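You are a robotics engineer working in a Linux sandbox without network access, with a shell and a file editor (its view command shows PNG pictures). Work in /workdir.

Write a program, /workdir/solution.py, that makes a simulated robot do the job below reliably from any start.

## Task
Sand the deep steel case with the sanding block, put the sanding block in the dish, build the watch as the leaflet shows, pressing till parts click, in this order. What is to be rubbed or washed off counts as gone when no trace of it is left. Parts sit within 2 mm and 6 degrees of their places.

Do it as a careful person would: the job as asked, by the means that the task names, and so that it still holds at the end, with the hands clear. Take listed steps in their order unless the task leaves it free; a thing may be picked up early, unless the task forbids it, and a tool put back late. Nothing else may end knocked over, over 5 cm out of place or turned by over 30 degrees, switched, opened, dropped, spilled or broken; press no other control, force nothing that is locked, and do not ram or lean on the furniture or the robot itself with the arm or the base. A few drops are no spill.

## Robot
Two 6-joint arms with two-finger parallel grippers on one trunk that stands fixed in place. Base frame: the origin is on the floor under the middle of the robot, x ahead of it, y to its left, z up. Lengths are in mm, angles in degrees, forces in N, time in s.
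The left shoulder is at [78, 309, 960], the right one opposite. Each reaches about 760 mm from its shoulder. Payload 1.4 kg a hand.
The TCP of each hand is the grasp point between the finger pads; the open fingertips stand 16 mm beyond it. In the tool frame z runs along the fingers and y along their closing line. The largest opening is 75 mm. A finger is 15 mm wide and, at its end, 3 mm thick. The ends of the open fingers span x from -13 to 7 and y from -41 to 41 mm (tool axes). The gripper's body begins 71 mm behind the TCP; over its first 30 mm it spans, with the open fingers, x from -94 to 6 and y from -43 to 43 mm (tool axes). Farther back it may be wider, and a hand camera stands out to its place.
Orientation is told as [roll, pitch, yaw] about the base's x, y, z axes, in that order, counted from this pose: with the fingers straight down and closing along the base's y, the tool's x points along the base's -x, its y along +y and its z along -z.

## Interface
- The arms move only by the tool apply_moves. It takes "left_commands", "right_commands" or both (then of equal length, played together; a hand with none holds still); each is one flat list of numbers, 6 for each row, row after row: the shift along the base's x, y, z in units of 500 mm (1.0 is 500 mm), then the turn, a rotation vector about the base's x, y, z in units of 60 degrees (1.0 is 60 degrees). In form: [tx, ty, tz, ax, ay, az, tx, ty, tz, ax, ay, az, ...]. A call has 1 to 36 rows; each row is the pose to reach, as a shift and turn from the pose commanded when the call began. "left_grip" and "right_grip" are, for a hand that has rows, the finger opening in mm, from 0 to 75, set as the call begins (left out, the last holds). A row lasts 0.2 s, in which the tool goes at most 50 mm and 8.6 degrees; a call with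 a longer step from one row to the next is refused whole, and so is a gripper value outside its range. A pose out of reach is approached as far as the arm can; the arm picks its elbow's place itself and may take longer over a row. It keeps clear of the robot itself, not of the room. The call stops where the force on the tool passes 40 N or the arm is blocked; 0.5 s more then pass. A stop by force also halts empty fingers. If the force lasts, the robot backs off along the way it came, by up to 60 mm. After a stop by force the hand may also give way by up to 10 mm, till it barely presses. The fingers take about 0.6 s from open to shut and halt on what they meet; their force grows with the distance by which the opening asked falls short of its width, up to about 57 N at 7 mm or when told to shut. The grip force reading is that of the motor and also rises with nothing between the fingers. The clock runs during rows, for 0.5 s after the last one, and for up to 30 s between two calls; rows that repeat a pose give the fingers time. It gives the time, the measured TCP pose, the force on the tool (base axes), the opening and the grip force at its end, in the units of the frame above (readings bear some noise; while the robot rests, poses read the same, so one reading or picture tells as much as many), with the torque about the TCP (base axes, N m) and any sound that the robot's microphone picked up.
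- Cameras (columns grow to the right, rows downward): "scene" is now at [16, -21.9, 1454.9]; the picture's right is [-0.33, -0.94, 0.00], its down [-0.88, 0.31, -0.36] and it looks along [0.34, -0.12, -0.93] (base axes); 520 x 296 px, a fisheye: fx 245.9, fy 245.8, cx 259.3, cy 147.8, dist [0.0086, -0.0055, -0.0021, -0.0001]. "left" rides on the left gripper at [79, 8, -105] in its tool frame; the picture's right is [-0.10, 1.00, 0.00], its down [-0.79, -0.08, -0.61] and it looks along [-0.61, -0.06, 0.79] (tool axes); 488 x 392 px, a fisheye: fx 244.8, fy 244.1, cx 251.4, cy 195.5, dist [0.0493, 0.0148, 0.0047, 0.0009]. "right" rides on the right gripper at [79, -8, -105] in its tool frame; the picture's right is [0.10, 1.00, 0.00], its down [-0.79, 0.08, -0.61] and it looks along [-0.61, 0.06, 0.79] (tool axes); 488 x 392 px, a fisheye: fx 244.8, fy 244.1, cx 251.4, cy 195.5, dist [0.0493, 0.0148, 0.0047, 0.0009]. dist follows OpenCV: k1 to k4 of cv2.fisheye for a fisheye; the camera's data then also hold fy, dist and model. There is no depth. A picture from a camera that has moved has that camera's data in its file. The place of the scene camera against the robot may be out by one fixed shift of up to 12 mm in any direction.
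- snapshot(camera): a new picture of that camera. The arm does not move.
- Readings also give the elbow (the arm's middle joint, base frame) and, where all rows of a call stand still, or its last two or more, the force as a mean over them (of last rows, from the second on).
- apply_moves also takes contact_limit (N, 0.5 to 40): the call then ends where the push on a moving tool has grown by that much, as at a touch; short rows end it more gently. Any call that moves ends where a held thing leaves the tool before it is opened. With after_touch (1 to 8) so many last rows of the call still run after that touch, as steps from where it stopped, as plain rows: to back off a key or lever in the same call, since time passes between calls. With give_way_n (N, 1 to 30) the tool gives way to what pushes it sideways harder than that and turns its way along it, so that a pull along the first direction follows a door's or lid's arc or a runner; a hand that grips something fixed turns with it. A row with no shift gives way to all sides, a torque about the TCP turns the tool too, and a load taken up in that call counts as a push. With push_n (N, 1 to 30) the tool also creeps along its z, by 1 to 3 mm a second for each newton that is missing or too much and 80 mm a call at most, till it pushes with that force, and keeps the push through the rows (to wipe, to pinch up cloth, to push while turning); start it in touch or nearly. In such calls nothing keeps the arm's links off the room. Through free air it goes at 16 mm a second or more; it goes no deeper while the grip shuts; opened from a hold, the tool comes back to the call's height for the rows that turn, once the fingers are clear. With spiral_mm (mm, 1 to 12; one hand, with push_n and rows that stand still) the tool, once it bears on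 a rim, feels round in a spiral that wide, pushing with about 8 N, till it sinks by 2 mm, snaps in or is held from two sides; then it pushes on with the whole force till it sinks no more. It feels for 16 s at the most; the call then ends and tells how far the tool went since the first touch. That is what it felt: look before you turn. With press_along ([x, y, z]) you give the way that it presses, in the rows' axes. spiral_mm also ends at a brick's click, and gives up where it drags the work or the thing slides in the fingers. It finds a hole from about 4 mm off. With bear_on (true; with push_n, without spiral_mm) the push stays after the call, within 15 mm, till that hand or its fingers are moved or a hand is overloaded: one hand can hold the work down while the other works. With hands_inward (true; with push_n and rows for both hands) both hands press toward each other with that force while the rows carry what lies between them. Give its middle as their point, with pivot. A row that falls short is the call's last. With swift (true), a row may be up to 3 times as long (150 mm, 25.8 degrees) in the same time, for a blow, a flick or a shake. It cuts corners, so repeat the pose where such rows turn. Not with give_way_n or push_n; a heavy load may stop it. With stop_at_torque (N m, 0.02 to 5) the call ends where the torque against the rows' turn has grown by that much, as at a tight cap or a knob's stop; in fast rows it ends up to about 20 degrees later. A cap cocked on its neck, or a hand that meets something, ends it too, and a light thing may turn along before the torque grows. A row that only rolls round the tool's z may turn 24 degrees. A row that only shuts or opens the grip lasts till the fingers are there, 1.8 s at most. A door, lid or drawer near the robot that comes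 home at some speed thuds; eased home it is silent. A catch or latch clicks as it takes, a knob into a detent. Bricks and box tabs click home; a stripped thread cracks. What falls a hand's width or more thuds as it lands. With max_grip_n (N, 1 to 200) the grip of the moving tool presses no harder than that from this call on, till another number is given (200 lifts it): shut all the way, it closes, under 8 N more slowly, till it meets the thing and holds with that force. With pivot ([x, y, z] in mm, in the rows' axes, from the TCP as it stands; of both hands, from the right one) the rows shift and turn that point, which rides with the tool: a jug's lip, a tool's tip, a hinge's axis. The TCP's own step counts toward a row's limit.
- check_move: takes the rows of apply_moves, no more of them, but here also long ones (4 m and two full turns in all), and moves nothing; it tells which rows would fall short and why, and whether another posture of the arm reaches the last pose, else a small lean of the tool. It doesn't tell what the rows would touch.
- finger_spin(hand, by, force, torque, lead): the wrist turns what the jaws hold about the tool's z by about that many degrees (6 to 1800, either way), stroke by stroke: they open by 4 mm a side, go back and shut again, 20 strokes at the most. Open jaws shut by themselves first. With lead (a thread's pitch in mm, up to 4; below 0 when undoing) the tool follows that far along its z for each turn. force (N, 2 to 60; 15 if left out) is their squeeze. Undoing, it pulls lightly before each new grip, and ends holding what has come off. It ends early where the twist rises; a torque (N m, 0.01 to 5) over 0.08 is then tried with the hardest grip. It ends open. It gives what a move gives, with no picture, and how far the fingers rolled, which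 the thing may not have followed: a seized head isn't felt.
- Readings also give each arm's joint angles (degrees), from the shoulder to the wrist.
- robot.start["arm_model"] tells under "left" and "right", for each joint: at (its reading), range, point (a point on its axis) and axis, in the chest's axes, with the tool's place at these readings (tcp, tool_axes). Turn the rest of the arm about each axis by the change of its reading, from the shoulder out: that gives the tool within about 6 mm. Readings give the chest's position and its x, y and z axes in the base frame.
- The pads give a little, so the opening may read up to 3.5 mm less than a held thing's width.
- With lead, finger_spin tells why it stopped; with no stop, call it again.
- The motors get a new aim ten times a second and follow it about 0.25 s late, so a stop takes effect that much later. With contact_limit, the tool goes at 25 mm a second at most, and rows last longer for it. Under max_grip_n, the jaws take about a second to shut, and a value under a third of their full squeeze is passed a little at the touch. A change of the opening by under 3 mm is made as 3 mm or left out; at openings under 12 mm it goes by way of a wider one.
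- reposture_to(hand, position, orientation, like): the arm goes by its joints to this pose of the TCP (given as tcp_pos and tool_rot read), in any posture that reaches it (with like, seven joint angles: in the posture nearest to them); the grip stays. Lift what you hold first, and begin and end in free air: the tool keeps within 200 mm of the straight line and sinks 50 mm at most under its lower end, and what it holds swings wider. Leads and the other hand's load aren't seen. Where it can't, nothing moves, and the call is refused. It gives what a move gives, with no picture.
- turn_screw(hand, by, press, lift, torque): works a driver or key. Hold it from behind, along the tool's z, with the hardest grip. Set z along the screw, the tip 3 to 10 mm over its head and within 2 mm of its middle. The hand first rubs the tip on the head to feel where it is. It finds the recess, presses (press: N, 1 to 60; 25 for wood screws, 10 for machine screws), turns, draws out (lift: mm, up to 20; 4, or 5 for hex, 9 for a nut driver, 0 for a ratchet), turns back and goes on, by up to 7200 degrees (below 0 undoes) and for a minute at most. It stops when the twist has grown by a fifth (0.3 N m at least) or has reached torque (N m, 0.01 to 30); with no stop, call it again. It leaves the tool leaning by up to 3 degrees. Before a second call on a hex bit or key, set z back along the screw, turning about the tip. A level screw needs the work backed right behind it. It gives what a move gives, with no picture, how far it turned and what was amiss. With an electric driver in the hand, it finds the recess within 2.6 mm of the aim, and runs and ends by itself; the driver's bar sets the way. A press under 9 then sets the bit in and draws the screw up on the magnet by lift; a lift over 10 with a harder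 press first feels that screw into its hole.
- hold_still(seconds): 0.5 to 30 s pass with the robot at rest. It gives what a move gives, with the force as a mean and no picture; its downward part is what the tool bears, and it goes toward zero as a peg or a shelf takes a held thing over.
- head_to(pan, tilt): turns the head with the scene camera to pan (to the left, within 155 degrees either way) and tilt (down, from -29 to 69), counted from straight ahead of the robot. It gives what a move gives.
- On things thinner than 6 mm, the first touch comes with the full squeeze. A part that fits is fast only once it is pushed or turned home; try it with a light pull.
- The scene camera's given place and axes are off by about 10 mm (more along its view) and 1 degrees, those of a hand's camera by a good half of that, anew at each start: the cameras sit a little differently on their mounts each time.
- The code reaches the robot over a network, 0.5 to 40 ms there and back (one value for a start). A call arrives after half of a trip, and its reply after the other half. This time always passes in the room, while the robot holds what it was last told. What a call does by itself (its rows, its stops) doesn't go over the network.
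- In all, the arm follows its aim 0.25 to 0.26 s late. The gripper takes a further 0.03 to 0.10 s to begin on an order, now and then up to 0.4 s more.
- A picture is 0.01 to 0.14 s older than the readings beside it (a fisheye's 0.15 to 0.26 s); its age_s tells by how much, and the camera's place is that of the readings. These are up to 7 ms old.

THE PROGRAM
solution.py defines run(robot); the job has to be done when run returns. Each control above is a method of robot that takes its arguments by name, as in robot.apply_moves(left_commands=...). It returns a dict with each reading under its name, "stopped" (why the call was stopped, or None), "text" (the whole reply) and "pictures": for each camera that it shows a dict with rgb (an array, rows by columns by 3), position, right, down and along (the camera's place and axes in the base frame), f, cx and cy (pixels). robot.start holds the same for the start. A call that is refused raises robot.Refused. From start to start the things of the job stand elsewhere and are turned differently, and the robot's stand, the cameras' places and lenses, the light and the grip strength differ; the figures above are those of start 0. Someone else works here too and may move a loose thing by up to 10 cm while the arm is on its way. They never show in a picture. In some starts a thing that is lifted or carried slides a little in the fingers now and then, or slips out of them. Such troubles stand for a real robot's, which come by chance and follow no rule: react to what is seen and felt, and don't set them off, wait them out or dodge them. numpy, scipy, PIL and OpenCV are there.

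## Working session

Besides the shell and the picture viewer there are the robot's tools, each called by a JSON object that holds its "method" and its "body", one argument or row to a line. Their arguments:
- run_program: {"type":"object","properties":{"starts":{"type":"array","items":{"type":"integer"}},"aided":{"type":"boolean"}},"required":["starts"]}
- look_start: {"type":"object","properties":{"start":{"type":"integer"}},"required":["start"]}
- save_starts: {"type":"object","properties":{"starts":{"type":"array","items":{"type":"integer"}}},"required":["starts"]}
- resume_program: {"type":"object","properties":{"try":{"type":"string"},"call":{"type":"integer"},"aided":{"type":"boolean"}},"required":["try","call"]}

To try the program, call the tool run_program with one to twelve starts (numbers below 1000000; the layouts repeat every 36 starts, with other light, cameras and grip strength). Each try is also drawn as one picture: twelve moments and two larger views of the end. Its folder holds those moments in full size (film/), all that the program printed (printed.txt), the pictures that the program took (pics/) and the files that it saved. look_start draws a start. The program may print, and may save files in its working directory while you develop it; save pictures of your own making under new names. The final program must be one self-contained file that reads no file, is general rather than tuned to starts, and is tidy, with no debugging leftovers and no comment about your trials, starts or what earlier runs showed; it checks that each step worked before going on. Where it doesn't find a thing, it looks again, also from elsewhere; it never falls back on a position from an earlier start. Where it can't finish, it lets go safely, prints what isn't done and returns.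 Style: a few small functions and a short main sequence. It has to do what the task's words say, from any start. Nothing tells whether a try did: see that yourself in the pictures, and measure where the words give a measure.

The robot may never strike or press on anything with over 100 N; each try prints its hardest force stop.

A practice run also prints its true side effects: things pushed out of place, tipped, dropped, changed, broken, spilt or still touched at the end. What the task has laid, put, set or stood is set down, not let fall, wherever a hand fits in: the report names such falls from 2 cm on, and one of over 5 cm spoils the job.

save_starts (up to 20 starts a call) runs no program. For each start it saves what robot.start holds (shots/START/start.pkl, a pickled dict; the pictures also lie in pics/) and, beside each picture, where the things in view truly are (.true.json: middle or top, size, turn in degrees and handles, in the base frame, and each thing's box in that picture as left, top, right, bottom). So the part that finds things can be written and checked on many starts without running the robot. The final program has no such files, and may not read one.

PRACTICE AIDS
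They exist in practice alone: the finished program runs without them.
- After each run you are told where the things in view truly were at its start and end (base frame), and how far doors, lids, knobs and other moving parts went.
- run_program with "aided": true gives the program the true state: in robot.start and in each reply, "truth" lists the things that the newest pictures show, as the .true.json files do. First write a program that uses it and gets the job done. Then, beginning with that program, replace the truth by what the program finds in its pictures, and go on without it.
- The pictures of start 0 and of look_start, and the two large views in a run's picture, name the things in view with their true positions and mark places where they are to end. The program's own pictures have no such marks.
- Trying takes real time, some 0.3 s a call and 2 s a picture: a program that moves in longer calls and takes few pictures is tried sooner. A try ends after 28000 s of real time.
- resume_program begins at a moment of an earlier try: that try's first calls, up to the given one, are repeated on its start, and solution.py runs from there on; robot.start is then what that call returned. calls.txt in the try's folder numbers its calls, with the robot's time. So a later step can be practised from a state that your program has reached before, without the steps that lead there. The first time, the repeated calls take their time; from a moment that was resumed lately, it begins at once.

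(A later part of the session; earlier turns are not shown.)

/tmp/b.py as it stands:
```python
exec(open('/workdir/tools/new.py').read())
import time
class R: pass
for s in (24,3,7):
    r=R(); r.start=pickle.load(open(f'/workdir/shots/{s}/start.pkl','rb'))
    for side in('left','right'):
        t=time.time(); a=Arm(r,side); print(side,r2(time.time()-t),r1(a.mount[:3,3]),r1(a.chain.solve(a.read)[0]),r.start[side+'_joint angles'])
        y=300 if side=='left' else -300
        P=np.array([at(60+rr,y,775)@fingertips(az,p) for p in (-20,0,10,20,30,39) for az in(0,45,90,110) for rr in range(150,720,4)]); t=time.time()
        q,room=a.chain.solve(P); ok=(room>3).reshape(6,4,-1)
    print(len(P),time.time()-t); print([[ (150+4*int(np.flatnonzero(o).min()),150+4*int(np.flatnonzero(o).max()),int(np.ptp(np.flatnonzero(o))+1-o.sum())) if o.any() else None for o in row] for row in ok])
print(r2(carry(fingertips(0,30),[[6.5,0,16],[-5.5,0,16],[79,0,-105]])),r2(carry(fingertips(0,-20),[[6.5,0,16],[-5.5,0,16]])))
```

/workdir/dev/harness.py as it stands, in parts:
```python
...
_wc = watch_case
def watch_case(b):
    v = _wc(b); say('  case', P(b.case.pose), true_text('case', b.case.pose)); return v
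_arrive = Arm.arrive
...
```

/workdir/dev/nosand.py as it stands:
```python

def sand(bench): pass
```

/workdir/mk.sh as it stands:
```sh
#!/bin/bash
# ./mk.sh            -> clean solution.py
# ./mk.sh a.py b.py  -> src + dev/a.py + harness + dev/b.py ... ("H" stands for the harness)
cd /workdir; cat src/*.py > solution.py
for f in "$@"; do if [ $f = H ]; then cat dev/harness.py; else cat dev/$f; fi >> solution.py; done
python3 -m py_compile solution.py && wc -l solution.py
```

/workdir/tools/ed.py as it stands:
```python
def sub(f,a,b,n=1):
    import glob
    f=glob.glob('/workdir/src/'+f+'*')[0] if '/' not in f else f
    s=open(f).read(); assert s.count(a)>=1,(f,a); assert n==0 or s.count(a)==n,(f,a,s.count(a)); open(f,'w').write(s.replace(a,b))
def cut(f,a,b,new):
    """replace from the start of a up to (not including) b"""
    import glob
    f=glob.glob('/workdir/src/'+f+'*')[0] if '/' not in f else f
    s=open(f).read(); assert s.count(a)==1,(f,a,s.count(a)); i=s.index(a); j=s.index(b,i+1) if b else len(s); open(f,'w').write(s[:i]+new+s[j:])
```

```bash
cd /workdir; cat src/50_bench.py src/60_plan.py src/70_handle.py
```

```text
# ------------------------------------------------------------------ what lies where

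FOUND = .45  # the score from which a thing counts as seen


class Bench:
    """The arms, the things and the bare places of the table."""

    def __init__(self, robot):
        self.arms = [Arm(robot, side) for side in ("left", "right")]
        self.holder, self.case, self.block = make_holder(), make_case(), make_block()
        self.board, self.rest, self.dish = self.trays = make_trays()
        self.ring, self.dial, self.glass, self.bezel = self.round_parts = make_round_parts()
        self.buckle, self.tail = self.straps = make_straps()
        self.parts = [self.block, self.tail, self.buckle, self.dial, self.ring, self.bezel, self.glass]  # not yet fitted
        self.things = [self.holder, self.case, *self.loose]
        self.bare = np.zeros(GRID.shape[:2], np.uint8)
        self.active = None

    @property
    def loose(self):
        return [*self.trays, *self.parts]

    def use(self, arm):
        if arm is not self.active:
            self.arms[arm is self.arms[0]].park()
            self.active = arm

    def holding(self, thing):
        return next((arm for arm in self.arms if arm.load is thing), None)

    def others(self, thing):
        return [other for other in self.things if other is not thing and other.pose is not None]

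    def look(self, arm):
        """Takes a picture and sets by it the arm's errors, its load, the things nearby and the bare places."""
        view = arm.look()
        if not arm.tied:
            arm.balance = view.balance = colour_balance(view)
        if arm.load:
            arm.load.pose = arm.pose @ arm.held
        self.tie(arm, view)
        if arm.load:
            self.watch_load(view, arm)
        if self.dial not in self.parts and apart(arm.pose, self.case.pose) < 110:
            self.watch_dial(view)
        for thing in self.loose:
            if thing.pose is not None and thing is not arm.load and norm(thing.middle - arm.pose[:3, 3]) < 150:
                self.detect([view], thing, anywhere=False)
        if arm.tied:
            points = level(TABLE)
            bare = (view.sharpness(points) > .1) & (view.sample(view.project(points), view.materials["table"]) > .5)
            self.bare |= cv2.morphologyEx(bare.astype(np.uint8), cv2.MORPH_OPEN, np.ones((4, 4)))
        return view

    def tie(self, arm, view):
        """The holder is fixed, level and square to the table: it shows how the arm's readings are off."""
        holder = self.holder
        guesses = [holder.pose] if arm.tied else likely_poses(view, holder, TABLE)
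        seen, quality = max((view.fit(holder, guess, (10, 10, 10, 3, 3, 3), (14, 8, 5, 3, 2, 2), self.others(holder))
                             for guess in guesses), key=lambda fit: fit[1], default=(None, 0))
        if quality < .62 or view.shows(view.project(carry(seen, holder.edges[:, :3]))).mean() < .55:
            return
        if holder.pose is None:
            holder.pose = at(*seen[:2, 3], TABLE, 15 * round(yaw_of(seen) / 15))
            self.case.pose = holder.pose @ at(z=CASE_FOOT)
        arm.anchor(view, seen, holder.pose)
        arm.tied = True

    def seated(self, part, pose):
        gap = (inv(self.case.pose @ part.seat) @ pose)[:3, 3]
        return norm(gap[:2]) < 2.5 and abs(gap[2]) < 1.5

    def match(self, view, thing, guess, spread):
        """A loose thing's score and pose in this view, near a guess."""
        others = self.others(thing)
        guess = view.vote(thing, guess, (7, 7, 5 * (thing not in self.round_parts)), others)
        if thing is self.dial:
            guess = turned_to_twelve(view, guess)
        pose, quality = view.fit(thing, guess, spread, (4, 3, 2, 2), others)
        core = carry(pose, (thing.edges[:, :3] + thing.centre) / 2)
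        if thing in self.parts and any(other.covers(core).mean() > .7 for other in others if other in self.parts):
            return 0.0, pose
        shown = np.minimum(view.sharpness(carry(pose, thing.edges[:, :3])) / .8, 1).mean()
        return quality * shown ** .3 * (.5 + likeness(view, thing, pose) / 2 if thing.looks else np.sqrt(quality)), pose

    def fit(self, view, thing, guess, ground):
        """The same where it can rest: in its seat or on the ground, a map of heights."""
        if thing in self.trays:
            if np.mean(ground[cells(carry(guess, thing.edges[:, :3]))] > 0) > .3:
                return 0.0, guess
            return self.match(view, thing, guess, (6, 6, 4, 1.5, 1.5, 5))
        if thing.seat is not None and apart(self.case.pose @ thing.seat, guess) < 6:
            score, pose = self.match(view, thing, levelled(guess, (self.case.pose @ thing.seat)[2, 3]), (3, 3, .3, .5, .5, 3))
            if score > FOUND and self.seated(thing, pose):
                return score, pose
        on, beside = (resting(thing, guess, heights) for heights in (ground, cv2.erode(ground, np.ones((5, 5)))))
        return max((self.match(view, thing, rest, (6, 6, 1.5, 1, 1, 5) if tilt_of(rest) < 1 else (6, 6, 3, 3, 3, 5))
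                    for rest in [on, beside][:1 + (abs(on - beside).max() > .1)]
                    if abs(carry(rest, thing.centre) - carry(guess, thing.centre))[2] < 11),
                   key=lambda fit: fit[0], default=(0.0, guess))

    def detect(self, views, thing, anywhere=True):
        """Looks for a thing in these views, at its last place or anywhere around; tells whether it shows."""
        above = self.loose[self.loose.index(thing):] + [arm.load for arm in self.arms]
        ground = height_map([other for other in self.others(thing) if other not in above])
        best = FOUND, None, None
        for view in views:
            guesses = [] if thing.pose is None else [thing.pose]
            for z in thing.levels * anywhere:
                guesses += [pose for pose in likely_poses(view, thing, TABLE + z)
                            if thing.pose is None or apart(pose, thing.pose) < 230]
            best = max([best, *((*self.fit(view, thing, guess, ground), view) for guess in guesses)], key=lambda fit: fit[0])
        _, pose, view = best
        if view:
            thing.pose = pose
            view.things.append(thing)
        return bool(view)

    def watch_load(self, view, arm):
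        """Measures how the thing sits in the fingers."""
        thing = arm.load
        thing.pose = arm.pose @ arm.held
        others = self.others(thing)
        still = view.fit(thing, thing.pose, (1, 1, 1, 1.5, 1.5, 1.5), (2, 2, 2), others)
        slid = view.fit(thing, view.vote(thing, thing.pose, (7, 7, 6), others), (2, 2, 2.5, 5, 5, 2), (5, 3, 2, 2), others)
        pose, quality = slid if slid[1] > still[1] + .05 else still
        if quality > .3:
            thing.pose, arm.held = pose, inv(arm.pose) @ pose

    def watch_dial(self, view):
        """The case has some play in the holder; once its dial is in, that shows how it lies."""
        guess, spread = self.dial.pose, (1.5, 1.5, .1, .1, .1, 4)
        pose, quality = view.fit(self.dial, view.vote(self.dial, guess, (3, 3, 9)), spread, (3, 2, 2))
        if quality > .45 and view.shows(view.project(pose[:3, 3])) and apart(pose, self.holder.pose) < 4:
            view.things.append(self.dial)
            for thing in self.things:
                if thing is not self.holder and thing not in self.loose:
                    thing.pose = levelled(pose @ inv(guess) @ thing.pose, thing.pose[2, 3])

    def heights(self, skip):
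        """Two maps of heights over the table: of the known things, and of what else may stand there."""
        hidden = (self.bare == 0) & (height_map(self.others(None)) == 0)
        depth = CELL * cv2.distanceTransform(hidden.astype(np.uint8), cv2.DIST_L2, 5).clip(0, 200)
        behind = np.inf if self.holder.pose is None else self.holder.pose[0, 3] + 60
        unknown = np.clip(2.3 * (depth - 3), 0, np.where(GRID[..., 0] > behind, 270, 26))
        return height_map(self.others(skip)), unknown


# ------------------------------------------------------------------ planning

LEANS = (-15, -6, 2, 8, 14, 20, 25, 30, 35, 39)
RELAY = 9  # what it costs to set a thing down and take it anew


def hand_points(width):
    """Points on the hand that meet the things on the table first."""
    hulls = hand_hulls(width)
    lower = [tips + share * (middles - tips) for hull in hulls[0:4:2] for tips, middles in [(hull[:4], hull[4:])]
             for share in (0, .1, .2, .35, .55, .8)]
    return np.vstack([*lower, *((points[:2] + points[2:]) / 2 for points in lower), *hulls[1:]])


def pose_costs(arm, poses, width, heights):
    """What speaks against each of these tool poses; infinite where it is out of reach or meets something."""
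    flat = poses.reshape(-1, 4, 4)
    costs = np.full(len(flat), np.inf)
    room = arm.chain.room(arm.joints(flat))
    wrist = (flat @ [40, 0, -170, 1])[:, :2]
    near = np.flatnonzero((room > 3) & (norm(wrist - arm.chain.points[0, :2] * [1, -1], axis=1) > 230))
    if len(near):
        room = np.minimum(room[near], 5 + arm.chain.room(arm.joints(at(z=CRUISE - TABLE) @ flat[near])))
        points = (flat[near] @ np.c_[hand_points(width), np.ones(len(hand_points(width)))].T).transpose(0, 2, 1)
        known, unknown = heights
        hit, close, doubtful, tall = (
            (layer[cells(points)] + TABLE - points[..., 2]).max(1).clip(0) for layer in
            (known, cv2.dilate(known, np.ones((5, 5))), unknown, np.where(unknown > 26, unknown + 10, 0)))
        lean = -np.degrees(np.arcsin(flat[near, 2, 0]))
        cost = ((lean - 8) / 12) ** 2 + 5 * np.clip(1 - room / 18, 0, 1) ** 2 + .2 * close + .6 * hit + .1 * doubtful
        for pose in arm.shunned:
            cost += 5 * ((norm((flat[near] - pose)[:, :3, 3], axis=1) < 9) & (norm(turn_of(flat[near] @ inv(pose)), axis=1) < 10))
        costs[near] = np.where((room > 0) & (hit < 7) & (tall < 3), cost, np.inf)
    return costs.reshape(poses.shape[:-2])


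def cheapest(bench, poses, width, extra=0.0, skip=None, arms=None):
    """The arm and the tool pose that serve best; an arm that is at work is liked better."""
    heights = bench.heights(skip)
    costs = np.array([pose_costs(arm, poses, width, heights) + extra + .7 * (arm is not bench.active)
                      for arm in arms or bench.arms])
    arm, index = np.unravel_index(costs.argmin(), costs.shape)
    if costs.min() == np.inf:
        raise Trouble("no arm gets there")
    return (arms or bench.arms)[arm], index


def free_spots(bench, thing):
    """A few poses for each yaw where the thing has room on the bare table before the holder."""
    clear = CELL * cv2.distanceTransform(bench.bare & (bench.heights(thing)[0] == 0), cv2.DIST_L2, 5)
    middles = GRID[::10, ::10].reshape(-1, 2)
    middles = middles[(middles[:, 0] < bench.holder.pose[0, 3] - 50) & (abs(middles[:, 1]) < 260)]
    points, spots = thing.edges[:, :2], []
    for yaw in range(0, 360, 30):
        pose = at(0, 0, TABLE, yaw) @ at(*-thing.corners.mean(0)[:2])
        room = clear[cells(middles[:, None] + points @ pose[:2, :2].T + pose[:2, 3])].min(1)
        order = np.argsort(norm(middles - [340, 0], axis=1) - 6 * np.minimum(room, 25))
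        spots += [at(*middles[k]) @ pose for k in order[room[order] > 14][:25:8]]
    return np.array(spots)


def route(bench, thing, places, extra=0.0, then=None):
    """The arm, its hold (the tool's pose on the thing) and the index of the place to go for.

    Where no hold serves both ends, a free spot to change the hold at is given instead of the index.
    A hold that also serves for one of the places in then is liked better.
    """
    def costs(arm, poses, holds):
        return pose_costs(arm, poses[:, None] @ holds, thing.width + 9, heights)

    def best(goals, toll):
        choices = [(np.inf, None, None, None)]
        for arm, (holds, first) in starts.items():
            total = first + costs(arm, goals, holds) + np.reshape(toll, (-1, 1))
            goal, hold = np.unravel_index(total.argmin(), total.shape)
            choices.append((total.min(), arm, holds[hold], goal))
        return min(choices, key=lambda choice: choice[0])

    heights = bench.heights(thing)
    every = np.array([grip @ fingertips(0, lean) for grip in thing.grips for lean in LEANS])
    starts = {arm: (inv(arm.held)[None], np.zeros(1)) for arm in bench.arms if arm.load is thing}
    for arm in [] if starts else bench.arms:
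        first = costs(arm, thing.pose[None], every)[0] + .7 * (arm is not bench.active)
        first += .5 * (norm(turn_of(inv(arm.pose) @ thing.pose @ every), axis=1) > 4)
        if then is not None:
            first += np.minimum(costs(arm, then, every).min(0), RELAY)
        if first.min() < np.inf:
            keep = np.argsort(first)[:min(90, np.isfinite(first).sum())]
            starts[arm] = every[keep], first[keep]
    cost, arm, hold, index = best(places, extra)
    spots = free_spots(bench, thing) if cost > RELAY + 3 else []
    if len(spots):
        onward = np.min([(costs(arm, spots, every) + (costs(arm, places, every) + np.reshape(extra, (-1, 1))).min(0)).min(1)
                         for arm in bench.arms], 0)
        relay = best(spots, onward + RELAY)
        if relay[0] < cost:
            return relay[1], relay[2], spots[relay[3]]
    if cost == np.inf:
        raise Trouble(f"no hold on the {thing.name} serves")
    return arm, hold, int(index)


# ------------------------------------------------------------------ looking around

OVERVIEW = [(-110, 0, 235), (-85, 70, 235), (-85, -70, 235), (-165, 0, 215), (-130, 105, 215), (-130, -105, 215)]
ALONG_LUGS = [(0, 75), (-30, 75), (-45, 100), (-60, 130)]
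SURVEY = {"left": [(40, 130), (-70, 190), (-150, 40)], "right": [(-150, -130), (-130, -300), (0, -220)]}


def look_at(bench, point, eyes=OVERVIEW, arms=None):
    """Takes a picture of a point with a hand's camera at one of these offsets from it."""
    camera = np.array([79, 0, -105])
    poses = np.array([frame(fingertips(yaw, lean)[:3, :3], np.add(point, eye)) @ at(*-camera)
                      for eye in eyes for yaw in range(-105, 106, 15) for lean in LEANS])
    x, y, z = ((inv(poses) @ [*point, 1])[:, :3] - camera).T
    astray = ((np.degrees(np.arctan2(-x, z)) - 14) / 6) ** 2 + (np.degrees(np.arctan2(y, z)) / 15) ** 2
    arm, index = cheapest(bench, poses, 75, astray, arms=arms or [arm for arm in bench.arms if arm.load])
    bench.use(arm)
    arm.travel(poses[index], None if arm.load else 75)
    return bench.look(arm)


def survey(bench):
    """Looks over the table with both arms and notes where the loose things lie."""
    views = []
    for arm in bench.arms:
        if any(other.load for other in bench.arms if other is not arm):
            continue
        for point in ((450, 0, TABLE), (540, 0, TABLE), (470, 90, TABLE), (470, -90, TABLE)):
            if not arm.tied:
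                view = look_at(bench, point if bench.holder.pose is None else bench.holder.middle + point - (450, 0, TABLE), arms=[arm])
                views += [view] * arm.tied
        if not arm.tied:
            raise Trouble("the holder is not to be seen")
        views += [look_at(bench, carry(bench.holder.pose, (x, y, 0)), arms=[arm]) for x, y in SURVEY[arm.side]]
    for thing in bench.loose:
        if not bench.holding(thing):
            bench.detect(views, thing)


def search(bench, thing):
    """Looks for a thing around its last place, then all over the table."""
    last = bench.holder.middle - (100, 0, 0) if thing.pose is None else thing.middle
    for offset in ((0, 0), (-70, 70), (-70, -70), (50, 70), (50, -70)):
        view = look_at(bench, (*last[:2] + offset, TABLE))
        for tray in bench.trays:
            bench.detect([view], tray)
        if bench.detect([view], thing):
            return
    thing.pose = None
    survey(bench)
    if thing.pose is None:
        raise Trouble(f"the {thing.name} is not to be seen")


# ------------------------------------------------------------------ handling

def persist(step, *arguments, tries=6):
    """Repeats a step that runs into trouble."""
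    for left in reversed(range(tries)):
        try:
            return step(*arguments)
        except Trouble as trouble:
            if not left:
                raise
            print(f"trying again: {trouble}")


def settle(bench, arm, goal, point, within, below=0.0):
    """Brings a point of the tool to the pose that goal() wants after a look: within mm across and in height."""
    def miss():
        return carry(arm.pose, point) - carry(goal(), point)

    def near():
        return (np.array([norm(miss()[:2]), abs(miss()[2])]) < np.multiply(within, 1 + attempt / 8)).all()

    bias = np.zeros(2)
    for attempt in range(14):
        arm.arrive(at(*-bias, -below) @ goal())
        bias = np.clip(bias + .4 * miss()[:2], -2, 2)
        if near() or attempt % 3 == 2:
            bench.look(arm)
            if near():
                return
    arm.shunned.append(goal())
    raise Trouble("the hand does not get to its place")


def hover(bench, thing, places, extra, then):
    """Brings the best hand over the thing and makes sure of where it lies; gives the arm and its hold."""
    watcher = None
    for _ in range(6):
        arm, hold, _ = route(bench, thing, places, extra, then)
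        gap = inv(arm.pose) @ thing.pose @ hold
        if arm is watcher and norm(turn_of(gap)) < 12 and apart(arm.pose, thing.pose @ hold) < 20:
            return arm, hold
        bench.use(arm)
        arm.travel(thing.pose @ hold, thing.width + 10)
        watcher = arm if bench.detect([bench.look(arm)], thing) else search(bench, thing)
    raise Trouble(f"the {thing.name} does not stay where it was seen")


def take(bench, thing, places, extra=0.0, then=None):
    """Grips and lifts a thing with a hold that serves for one of the places."""
    if thing.pose is None:
        search(bench, thing)
    arm, hold = hover(bench, thing, places, extra, then)
    settle(bench, arm, lambda: thing.pose @ hold, TIP, (1.6, .9 + thing.sink / 3))
    if thing.sink:
        arm.rise(-thing.sink, 3)
    arm.grip(0, 8, max_grip_n=thing.force)
    if abs(arm.width - thing.width) > 3.5:
        arm.shunned.append(arm.pose)
        arm.grip(thing.width + 10)
        raise Trouble(f"the fingers missed the {thing.name}")
    arm.load, arm.held = thing, inv(arm.pose) @ thing.pose
    arm.held[1, 3] -= carry(arm.held, thing.centre)[1]
    arm.rise(20, 6)
    bench.look(arm)


def land(bench, arm, base, place, within):
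    """Lowers the load to a place on the base thing, till it touches."""
    def goal():
        return base.pose @ place @ inv(arm.held)

    arm.travel(goal())
    if base not in bench.look(arm).things and base in bench.loose:
        search(bench, base)
        raise Trouble(f"the {base.name} had moved")
    settle(bench, arm, goal, arm.held[:3, 3], (within, 3.5), 1.5 if base is bench.case else 4)


def let_go(arm):
    thing, arm.load = arm.load, None
    thing.pose = arm.pose @ arm.held
    arm.grip(thing.width + 9, 5)
    arm.rise(8, 4)
    arm.rise(17)


def set_aside(bench, arm, spot):
    land(bench, arm, bench.holder, inv(bench.holder.pose) @ spot, 3)
    let_go(arm)


def fetch(bench, thing, base, places, extra=0.0, then=None):
    """Gets the thing into a hand that reaches one of the places on the base thing; gives the arm and the place."""
    for _ in range(4):
        if not bench.holding(thing):
            take(bench, thing, base.pose @ places, extra, then)
        arm, _, goal = route(bench, thing, base.pose @ places, extra)
        if isinstance(goal, int):
            return arm, places[goal]
        set_aside(bench, arm, goal)
    raise Trouble(f"no hand gets the {thing.name} to the {base.name}")


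def press(bench, part, spots, opening):
    """Presses down on a part with the fingertips at one of these spots, harder and harder; tells whether it clicks."""
    poses = np.array([part.pose @ spot @ fingertips(yaw, lean) for spot in spots for yaw in range(0, 360, 15) for lean in LEANS])
    arm, index = cheapest(bench, poses, opening, skip=part)
    bench.use(arm)
    arm.travel(poses[index], opening)
    bench.look(arm)
    settle(bench, arm, lambda: poses[index], TIP, (1.2, 3.5), 1.5)
    touch, arm.heard = arm.aim, ""
    for force, step in ((10, 8), (17, 8), (24, 20), (33, 45), (39, 45)):
        if not arm.play([arm.straining(arm.angles, -force * UP, TIP)] * 2, step) or "snap" in arm.heard:
            break
    arm.play([touch], 14)
    arm.rise(25)
    return "snap" in arm.heard
```

```bash
cd /workdir; python3 - <<'E'
exec(open('tools/ed.py').read())
sub('dev/harness.py',"def watch_case(b):\n    v = _wc(b);","def watch_case(b, *a):\n    v = _wc(b, *a);")
E
./mk.sh nosand.py x1.py H && ./rs 21 15 10 11; cat rs
```

```text
1562 solution.py
try 021_start15 call 178
#!/bin/bash
# ./rs RUN START STEP [LAST_STEP] : append the saved state to solution.py (after ./mk.sh ... H) and tell the call number
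cd /workdir; python3 - "$@" <<'P'
import sys,pickle,zlib,base64
run,start,step=map(int,sys.argv[1:4]); S=[s for s in pickle.load(open(f'runs/{run:03d}_start{start}/states.pkl','rb')) if s['step']==step][0]
open('solution.py','a').write(f"\nimport zlib,base64\nRESUME=pickle.loads(zlib.decompress(base64.b64decode({base64.b64encode(zlib.compress(pickle.dumps(S)))!r})))\nLAST_STEP={sys.argv[4] if len(sys.argv)>4 else 99}\n")
print(f'try {run:03d}_start{start} call',S['call'])
P
```

{"method": "resume_program", "body": {
  "try": "021_start15",
  "call": 178,
  "aided": true
}}

```text
start 15: the program ran to its end; ended at 614 s after 159 calls; force stops 0; side effects: none; picture: runs/025_start15/film.png
truly, at the start (base frame, mm): sanding block middle [324.0, -31.0, 751.0], turned 71.0 degrees; deep steel case middle [472.0, 50.0, 768.0], turned -90.0 degrees; dish top [480.0, -175.0, 744.0], turned -90.0 degrees; movement ring middle [485.0, 259.0, 759.0], turned -93.0 degrees; dial movement middle [481.0, 189.0, 760.0], turned -163.0 degrees; domed watch glass middle [429.0, 262.0, 759.0], turned -93.0 degrees; fluted bezel middle [425.0, 192.0, 760.0], turned -93.0 degrees; buckle strap middle [372.0, 36.0, 742.0], turned 164.0 degrees; tail strap middle [373.0, -201.0, 759.0], turned -79.0 degrees; strap rest middle [351.0, -207.0, 748.0], turned -79.0 degrees; watch parts board middle [455.0, 226.0, 749.0], turned -93.0 degrees; dish middle [480.0, -175.0, 747.0], turned -90.0 degrees; watch leaflet middle [642.0, 79.0, 873.0], turned -87.0 degrees; red tin middle [390.0, -395.0, 752.0], turned -80.0 degrees; strap carton middle [510.0, -400.0, 749.0], turned -6.0 degrees; parcel box left front ear middle [368.0, -492.0, 741.0], turned to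 -0.0 degrees (shut 90.0, open 0.0)
truly, at the end (base frame, mm): sanding block middle [478.0, -176.0, 755.0], turned 0.0 degrees; deep steel case middle [473.0, 49.0, 768.0], turned -89.0 degrees; dish top [480.0, -175.0, 744.0], turned -90.0 degrees; dial movement middle [471.0, 49.0, 768.0], turned -89.0 degrees; domed watch glass middle [470.0, 49.0, 774.0], turned -40.0 degrees; fluted bezel middle [470.0, 49.0, 775.0], turned -92.0 degrees; buckle strap middle [470.0, 116.0, 764.0], turned -91.0 degrees; tail strap middle [474.0, -31.0, 764.0], turned -87.0 degrees; red tin middle [390.0, -395.0, 752.0], turned -80.0 degrees; parcel box left front ear middle [368.0, -492.0, 741.0], turned to -0.0 degrees (shut 90.0, open 0.0); parcel box left side middle [461.0, -492.0, 741.0], turned to 0.0 degrees (shut 90.0, open 0.0); parcel box inner wall middle [321.0, -620.0, 741.0], turned to 0.0 degrees (shut 90.0, open 0.0); parcel box wall top middle [346.0, -620.0, 741.0], turned to -0.0 degrees (shut 90.0, open 0.0); parcel box front wall middle [371.0, -620.0, 741.0], turned to -0.0 degrees (shut 90.0, open 0.0); strap rest middle [352.0, -207.0, 748.0], turned -79.0 degrees; strap carton middle [510.0, -400.0, 749.0], turned -6.0 degrees
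truly, parts that move: parcel box left front ear turns from 90 (shut) to 0 (open) degrees: -0 at the start, -0 to -0 on the way, -0 at the end; parcel box inner wall turns from 90 (shut) to 0 (open) degrees: 0 at the start, 0 to 0 on the way, 0 at the end; parcel box left side turns from 90 (shut) to 0 (open) degrees: 0 at the start, 0 to 0 on the way, 0 at the end; parcel box wall top turns from 90 (shut) to 0 (open) degrees: -0 at the start, -0 to -0 on the way, -0 at the end; parcel box front wall turns from 90 (shut) to 0 (open) degrees: -0 at the start, -0 to -0 on the way, -0 at the end; parcel box left back ear turns from 90 (shut) to 0 (open) degrees: 0 at the start, 0 to 0 on the way, 0 at the end; parcel box left lid wing turns from 90 (shut) to 0 (open) degrees: 0 at the start, 0 to 0 on the way, 0 at the end
```

```bash
cd /workdir; grep 'TR\|TEXT\|!\|Error\|STEP' runs/025_start15/log.txt | sed 's/  */ /g; s/\.0 / /g' | cut -c7-190
```

```text
 STEP 10 @178
 TR landed Fz 0.8 tip 23.4 rel (0 26.1 1.2 y89.1 t0.4) buck [-2 69 25] y-89 t3 z[22 29] deep [2 0 28] y-88 t0 z[22 33] | (-0.5 0.9 21.7 y1.6 t0.0)
 TR slid Fz -0.2 tip 23.5 rel (-1.5 23.9 1.5 y87.5 t0.3) buck [-2 66 25] y-89 t3 z[21 29] deep [2 0 28] y-86 t0 z[22 33] | (1.3 -0.2 21.7 y3.1 t0.0)
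 TR slid Fz 0.5 tip 23.9 rel (-1.1 23.8 1.6 y87.5 t0.5) buck [-2 65 25] y-89 t3 z[22 29] deep [2 -1 28] y-87 t0 z[22 33] | (1.4 -0.5 21.7 y3.2 t0.0)
 TR let go Fz -0.6 tip 42.5 rel buck [-2 66 25] y-89 t1 z[22 28] deep [2 -1 28] y-87 t0 z[22 33] | (1.2 -0.7 21.7 y3.1 t0.0)
 TR touch 9 Fz 2.3 tip 33.9 rel buck [-2 66 25] y-89 t1 z[22 28] deep [2 -1 28] y-87 t0 z[22 34] | (1.4 -0.6 21.7 y4 t0.0)
 TR 4 Fz 3.5 tip 32.9 rel buck [-2 66 25] y-89 t1 z[22 28] deep [2 -1 28] y-87 t0 z[22 34] | (1.4 -0.6 21.7 y4 t0.0)
 TR 8 Fz 6.9 tip 31.8 rel buck [-2 66 25] y-89 t6 z[21 29] deep [2 -1 28] y-87 t0 z[22 34] | (1.4 -0.6 21.7 y4 t0.0)
 TR 12 Fz 11 tip 30.6 rel buck [-2 66 25] y-89 t7 z[21 29] deep [2 -1 28] y-87 t0 z[22 33] | (1.4 -0.6 21.7 y4 t0.0)
 TR 16 Fz 15.4 tip 29.8 rel buck [-2 66 25] y-89 t7 z[21 29] deep [2 -1 28] y-87 t0 z[22 33] | (1.4 -0.6 21.7 y4 t0.0)
R 20 Fz 18 tip 28.8 rel buck [-2 66 25] y-89 t6 z[21 29] deep [2 -1 28] y-87 t0 z[22 34] | (1.4 -0.6 21.7 y4 t0.0)
 TR 25 Fz 24 tip 26.7 rel buck [-2 65 25] y-89 t5 z[21 28] deep [2 -1 28] y-87 t0 z[22 34] | (1.4 -0.6 21.7 y4 t0.0)
 TR 31 Fz 28.7 tip 21.2 rel buck [-2 65 25] y-89 t4 z[21 28] deep [2 -1 28] y-86 t0 z[22 34] | (1.4 -0.6 21.7 y4 t0.0)
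 TR after Fz -0.3 tip 48.7 rel buck [-2 66 25] y-89 t1 z[22 28] deep [2 -1 28] y-86 t0 z[22 33] | (1.1 -0.5 21.7 y4.1 t0.0)
 TR touch 10.5 Fz 1.9 tip 33.7 rel buck [-2 66 25] y-89 t6 z[21 29] deep [2 -1 28] y-87 t0 z[22 34] | (0.9 -0.4 21.7 y4.1 t0.0)
 TR 4 Fz 4.1 tip 32.8 rel buck [-2 66 25] y-89 t7 z[21 29] deep [2 -1 28] y-86 t0 z[22 34] | (0.9 -0.4 21.7 y4.1 t0.0)
 TR 8 Fz 7.4 tip 31.6 rel buck [-2 66 25] y-89 t6 z[21 29] deep [2 -1 28] y-86 t0 z[22 34] | (0.9 -0.4 21.7 y4.1 t0.0)
 TR 12 Fz 11.4 tip 30.9 rel buck [-2 66 25] y-89 t6 z[21 28] deep [2 -1 28] y-86 t0 z[22 34] | (0.9 -0.4 21.7 y4.1 t0.0)
 TR 16 Fz 16.9 tip 29.6 rel buck [-2 66 25] y-89 t5 z[21 28] deep [2 -1 28] y-86 t0 z[22 34] | (0.9 -0.4 21.7 y4.1 t0.0)
 TR 20 Fz 21.3 tip 28.9 rel buck [-2 66 25] y-89 t4 z[21 28] deep [2 -1 28] y-86 t0 z[22 34] | (0.9 -0.4 21.7 y4.1 t0.0)
 TEXT ['heard: snap'] [3.4, -1.2, 23.7] width 38.0
 TR 25 Fz 23.7 tip 26.4 rel buck [-2 66 24] y-89 t2 z[22 27] deep [2 -1 28] y-86 t0 z[22 33] | (0.9 -0.4 21.7 y4.1 t0.0)
 TR after Fz 0 tip 52 rel buck [-3 66 24] y-89 t0 z[22 26] deep [2 -1 28] y-86 t0 z[22 33] | (0.9 -0.5 21.7 y4.2 t0.0)
 STEP 11 @256
 TR landed Fz 0 tip 23.7 rel (-0.5 -26.2 0.6 y-89.7 t0.6) buck [-2 66 25] y-89 t1 z[22 27] tail [5 -84 26] y-86 t2 z[24 29] deep [2 -1 28] y-87 t1 z[22 35] | (0.7 -0.8 21.7 y3.5 t0.0)
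 TR slid Fz 0.9 tip 28 rel (0.6 -23.3 5.3 y-90.2 t1.1) buck [-2 66 24] y-89 t0 z[22 26] tail [6 -81 31] y-87 t2 z[29 34] deep [2 -1 28] y-87 t0 z[22 33] | (0.7 -0.8 21.7 y3.5 t0.0)
R slid Fz 0.4 tip 26.8 rel (0.5 -22.4 4.2 y-90.3 t1.3) buck [-2 66 24] y-89 t0 z[22 26] tail [6 -80 30] y-87 t2 z[27 33] deep [2 0 28] y-87 t0 z[22 33] | (0.7 -0.8 21.7 y3.5 t0.0)
 TR let go Fz -0.8 tip 44.1 rel buck [-2 66 24] y-89 t0 z[22 26] tail [6 -80 27] y-86 t4 z[22 32] deep [2 0 28] y-87 t0 z[22 33] | (0.9 -1.3 21.7 y1.8 t0.0)
 TR touch 9 Fz 0.4 tip 35.7 rel buck [-2 66 24] y-89 t0 z[22 26] tail [7 -81 25] y-85 t0 z[23 28] deep [2 0 28] y-87 t0 z[22 33] | (1.1 0 21.7 y3.4 t0.0)
 TR 4 Fz 3.1 tip 32.6 rel buck [-2 66 25] y-89 t0 z[22 27] tail [6 -82 25] y-85 t0 z[22 27] deep [2 0 28] y-87 t0 z[22 34] | (1.1 0 21.7 y3.4 t0.0)
 TR 8 Fz 7 tip 30.9 rel buck [-2 66 25] y-89 t1 z[22 27] tail [6 -82 25] y-85 t1 z[22 27] deep [2 0 28] y-87 t1 z[22 34] | (1.1 0 21.7 y3.4 t0.0)
 TR 12 Fz 12 tip 29.1 rel buck [-2 66 25] y-89 t0 z[22 27] tail [6 -82 25] y-85 t0 z[22 27] deep [2 -1 28] y-87 t0 z[22 34] | (1.1 0 21.7 y3.4 t0.0)
 TR 16 Fz 14.5 tip 27.6 rel buck [-3 66 25] y-89 t0 z[22 27] tail [6 -82 25] y-85 t0 z[22 27] deep [2 -1 28] y-87 t0 z[22 34] | (1.1 0 21.7 y3.4 t0.0)
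 TR 20 Fz 18.6 tip 25 rel buck [-3 66 25] y-89 t0 z[22 27] tail [6 -82 25] y-85 t0 z[22 27] deep [2 -1 28] y-87 t0 z[22 34] | (1.1 0 21.7 y3.4 t0.0)
 TR 25 Fz 23.8 tip 22.4 rel buck [-3 66 25] y-89 t0 z[22 27] tail [6 -82 24] y-85 t0 z[22 27] deep [2 -1 28] y-87 t0 z[21 34] | (1.1 0 21.7 y3.4 t0.0)
 TEXT ['stopped in row 5 (right hand): the arm was blocked (hand on something outside); the commanded pose is now the measured one'] [-4.6, -3.6, 2.2] width 38.2
 TR 31 Fz 2.2 tip 32.3 rel buck [-2 66 25] y-89 t1 z[23 28] tail [6 -80 25] y-85 t1 z[22 27] deep [2 0 28] y-87 t1 z[22 34] | (1.1 0 21.7 y3.4 t0.0)
 TR after Fz -1.5 tip 35.6 rel buck [-2 66 24] y-90 t0 z[22 26] tail [5 -82 25] y-86 t0 z[23 28] deep [2 0 28] y-87 t0 z[22 33] | (0.8 0.2 21.7 y3 t0.0)
 TR touch 10.5 Fz -1.2 tip 35.2 rel buck [0 67 24] y-90 t0 z[22 26] tail [5 -81 25] y-86 t0 z[23 28] deep [3 0 28] y-88 t0 z[22 34] | (1.3 0.4 21.7 y2.4 t0.0)
 TR 4 Fz 4.9 tip 32.6 rel buck [0 67 25] y-90 t1 z[23 28] tail [5 -81 25] y-86 t1 z[22 27] deep [3 0 28] y-88 t1 z[22 34] | (1.3 0.4 21.7 y2.4 t0.0)
 TR 8 Fz 9.6 tip 30.4 rel buck [0 67 25] y-90 t1 z[22 27] tail [5 -81 25] y-86 t1 z[22 27] deep [3 0 28] y-88 t1 z[22 34] | (1.3 0.4 21.7 y2.4 t0.0)
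EXT ['heard: snap'] [0.5, 0.9, 14.4] width 38.0
R 12 Fz 14.4 tip 27.8 rel buck [0 66 24] y-90 t0 z[22 27] tail [5 -81 24] y-86 t0 z[22 26] deep [3 0 28] y-88 t0 z[22 33] | (1.3 0.4 21.7 y2.4 t0.0)
R after Fz 0.2 tip 55.1 rel buck [0 66 24] y-91 t0 z[22 26] tail [4 -81 24] y-87 t0 z[22 26] deep [3 -1 28] y-89 t0 z[22 33] | (1.2 -0.3 21.7 y1.6 t0.0)
```

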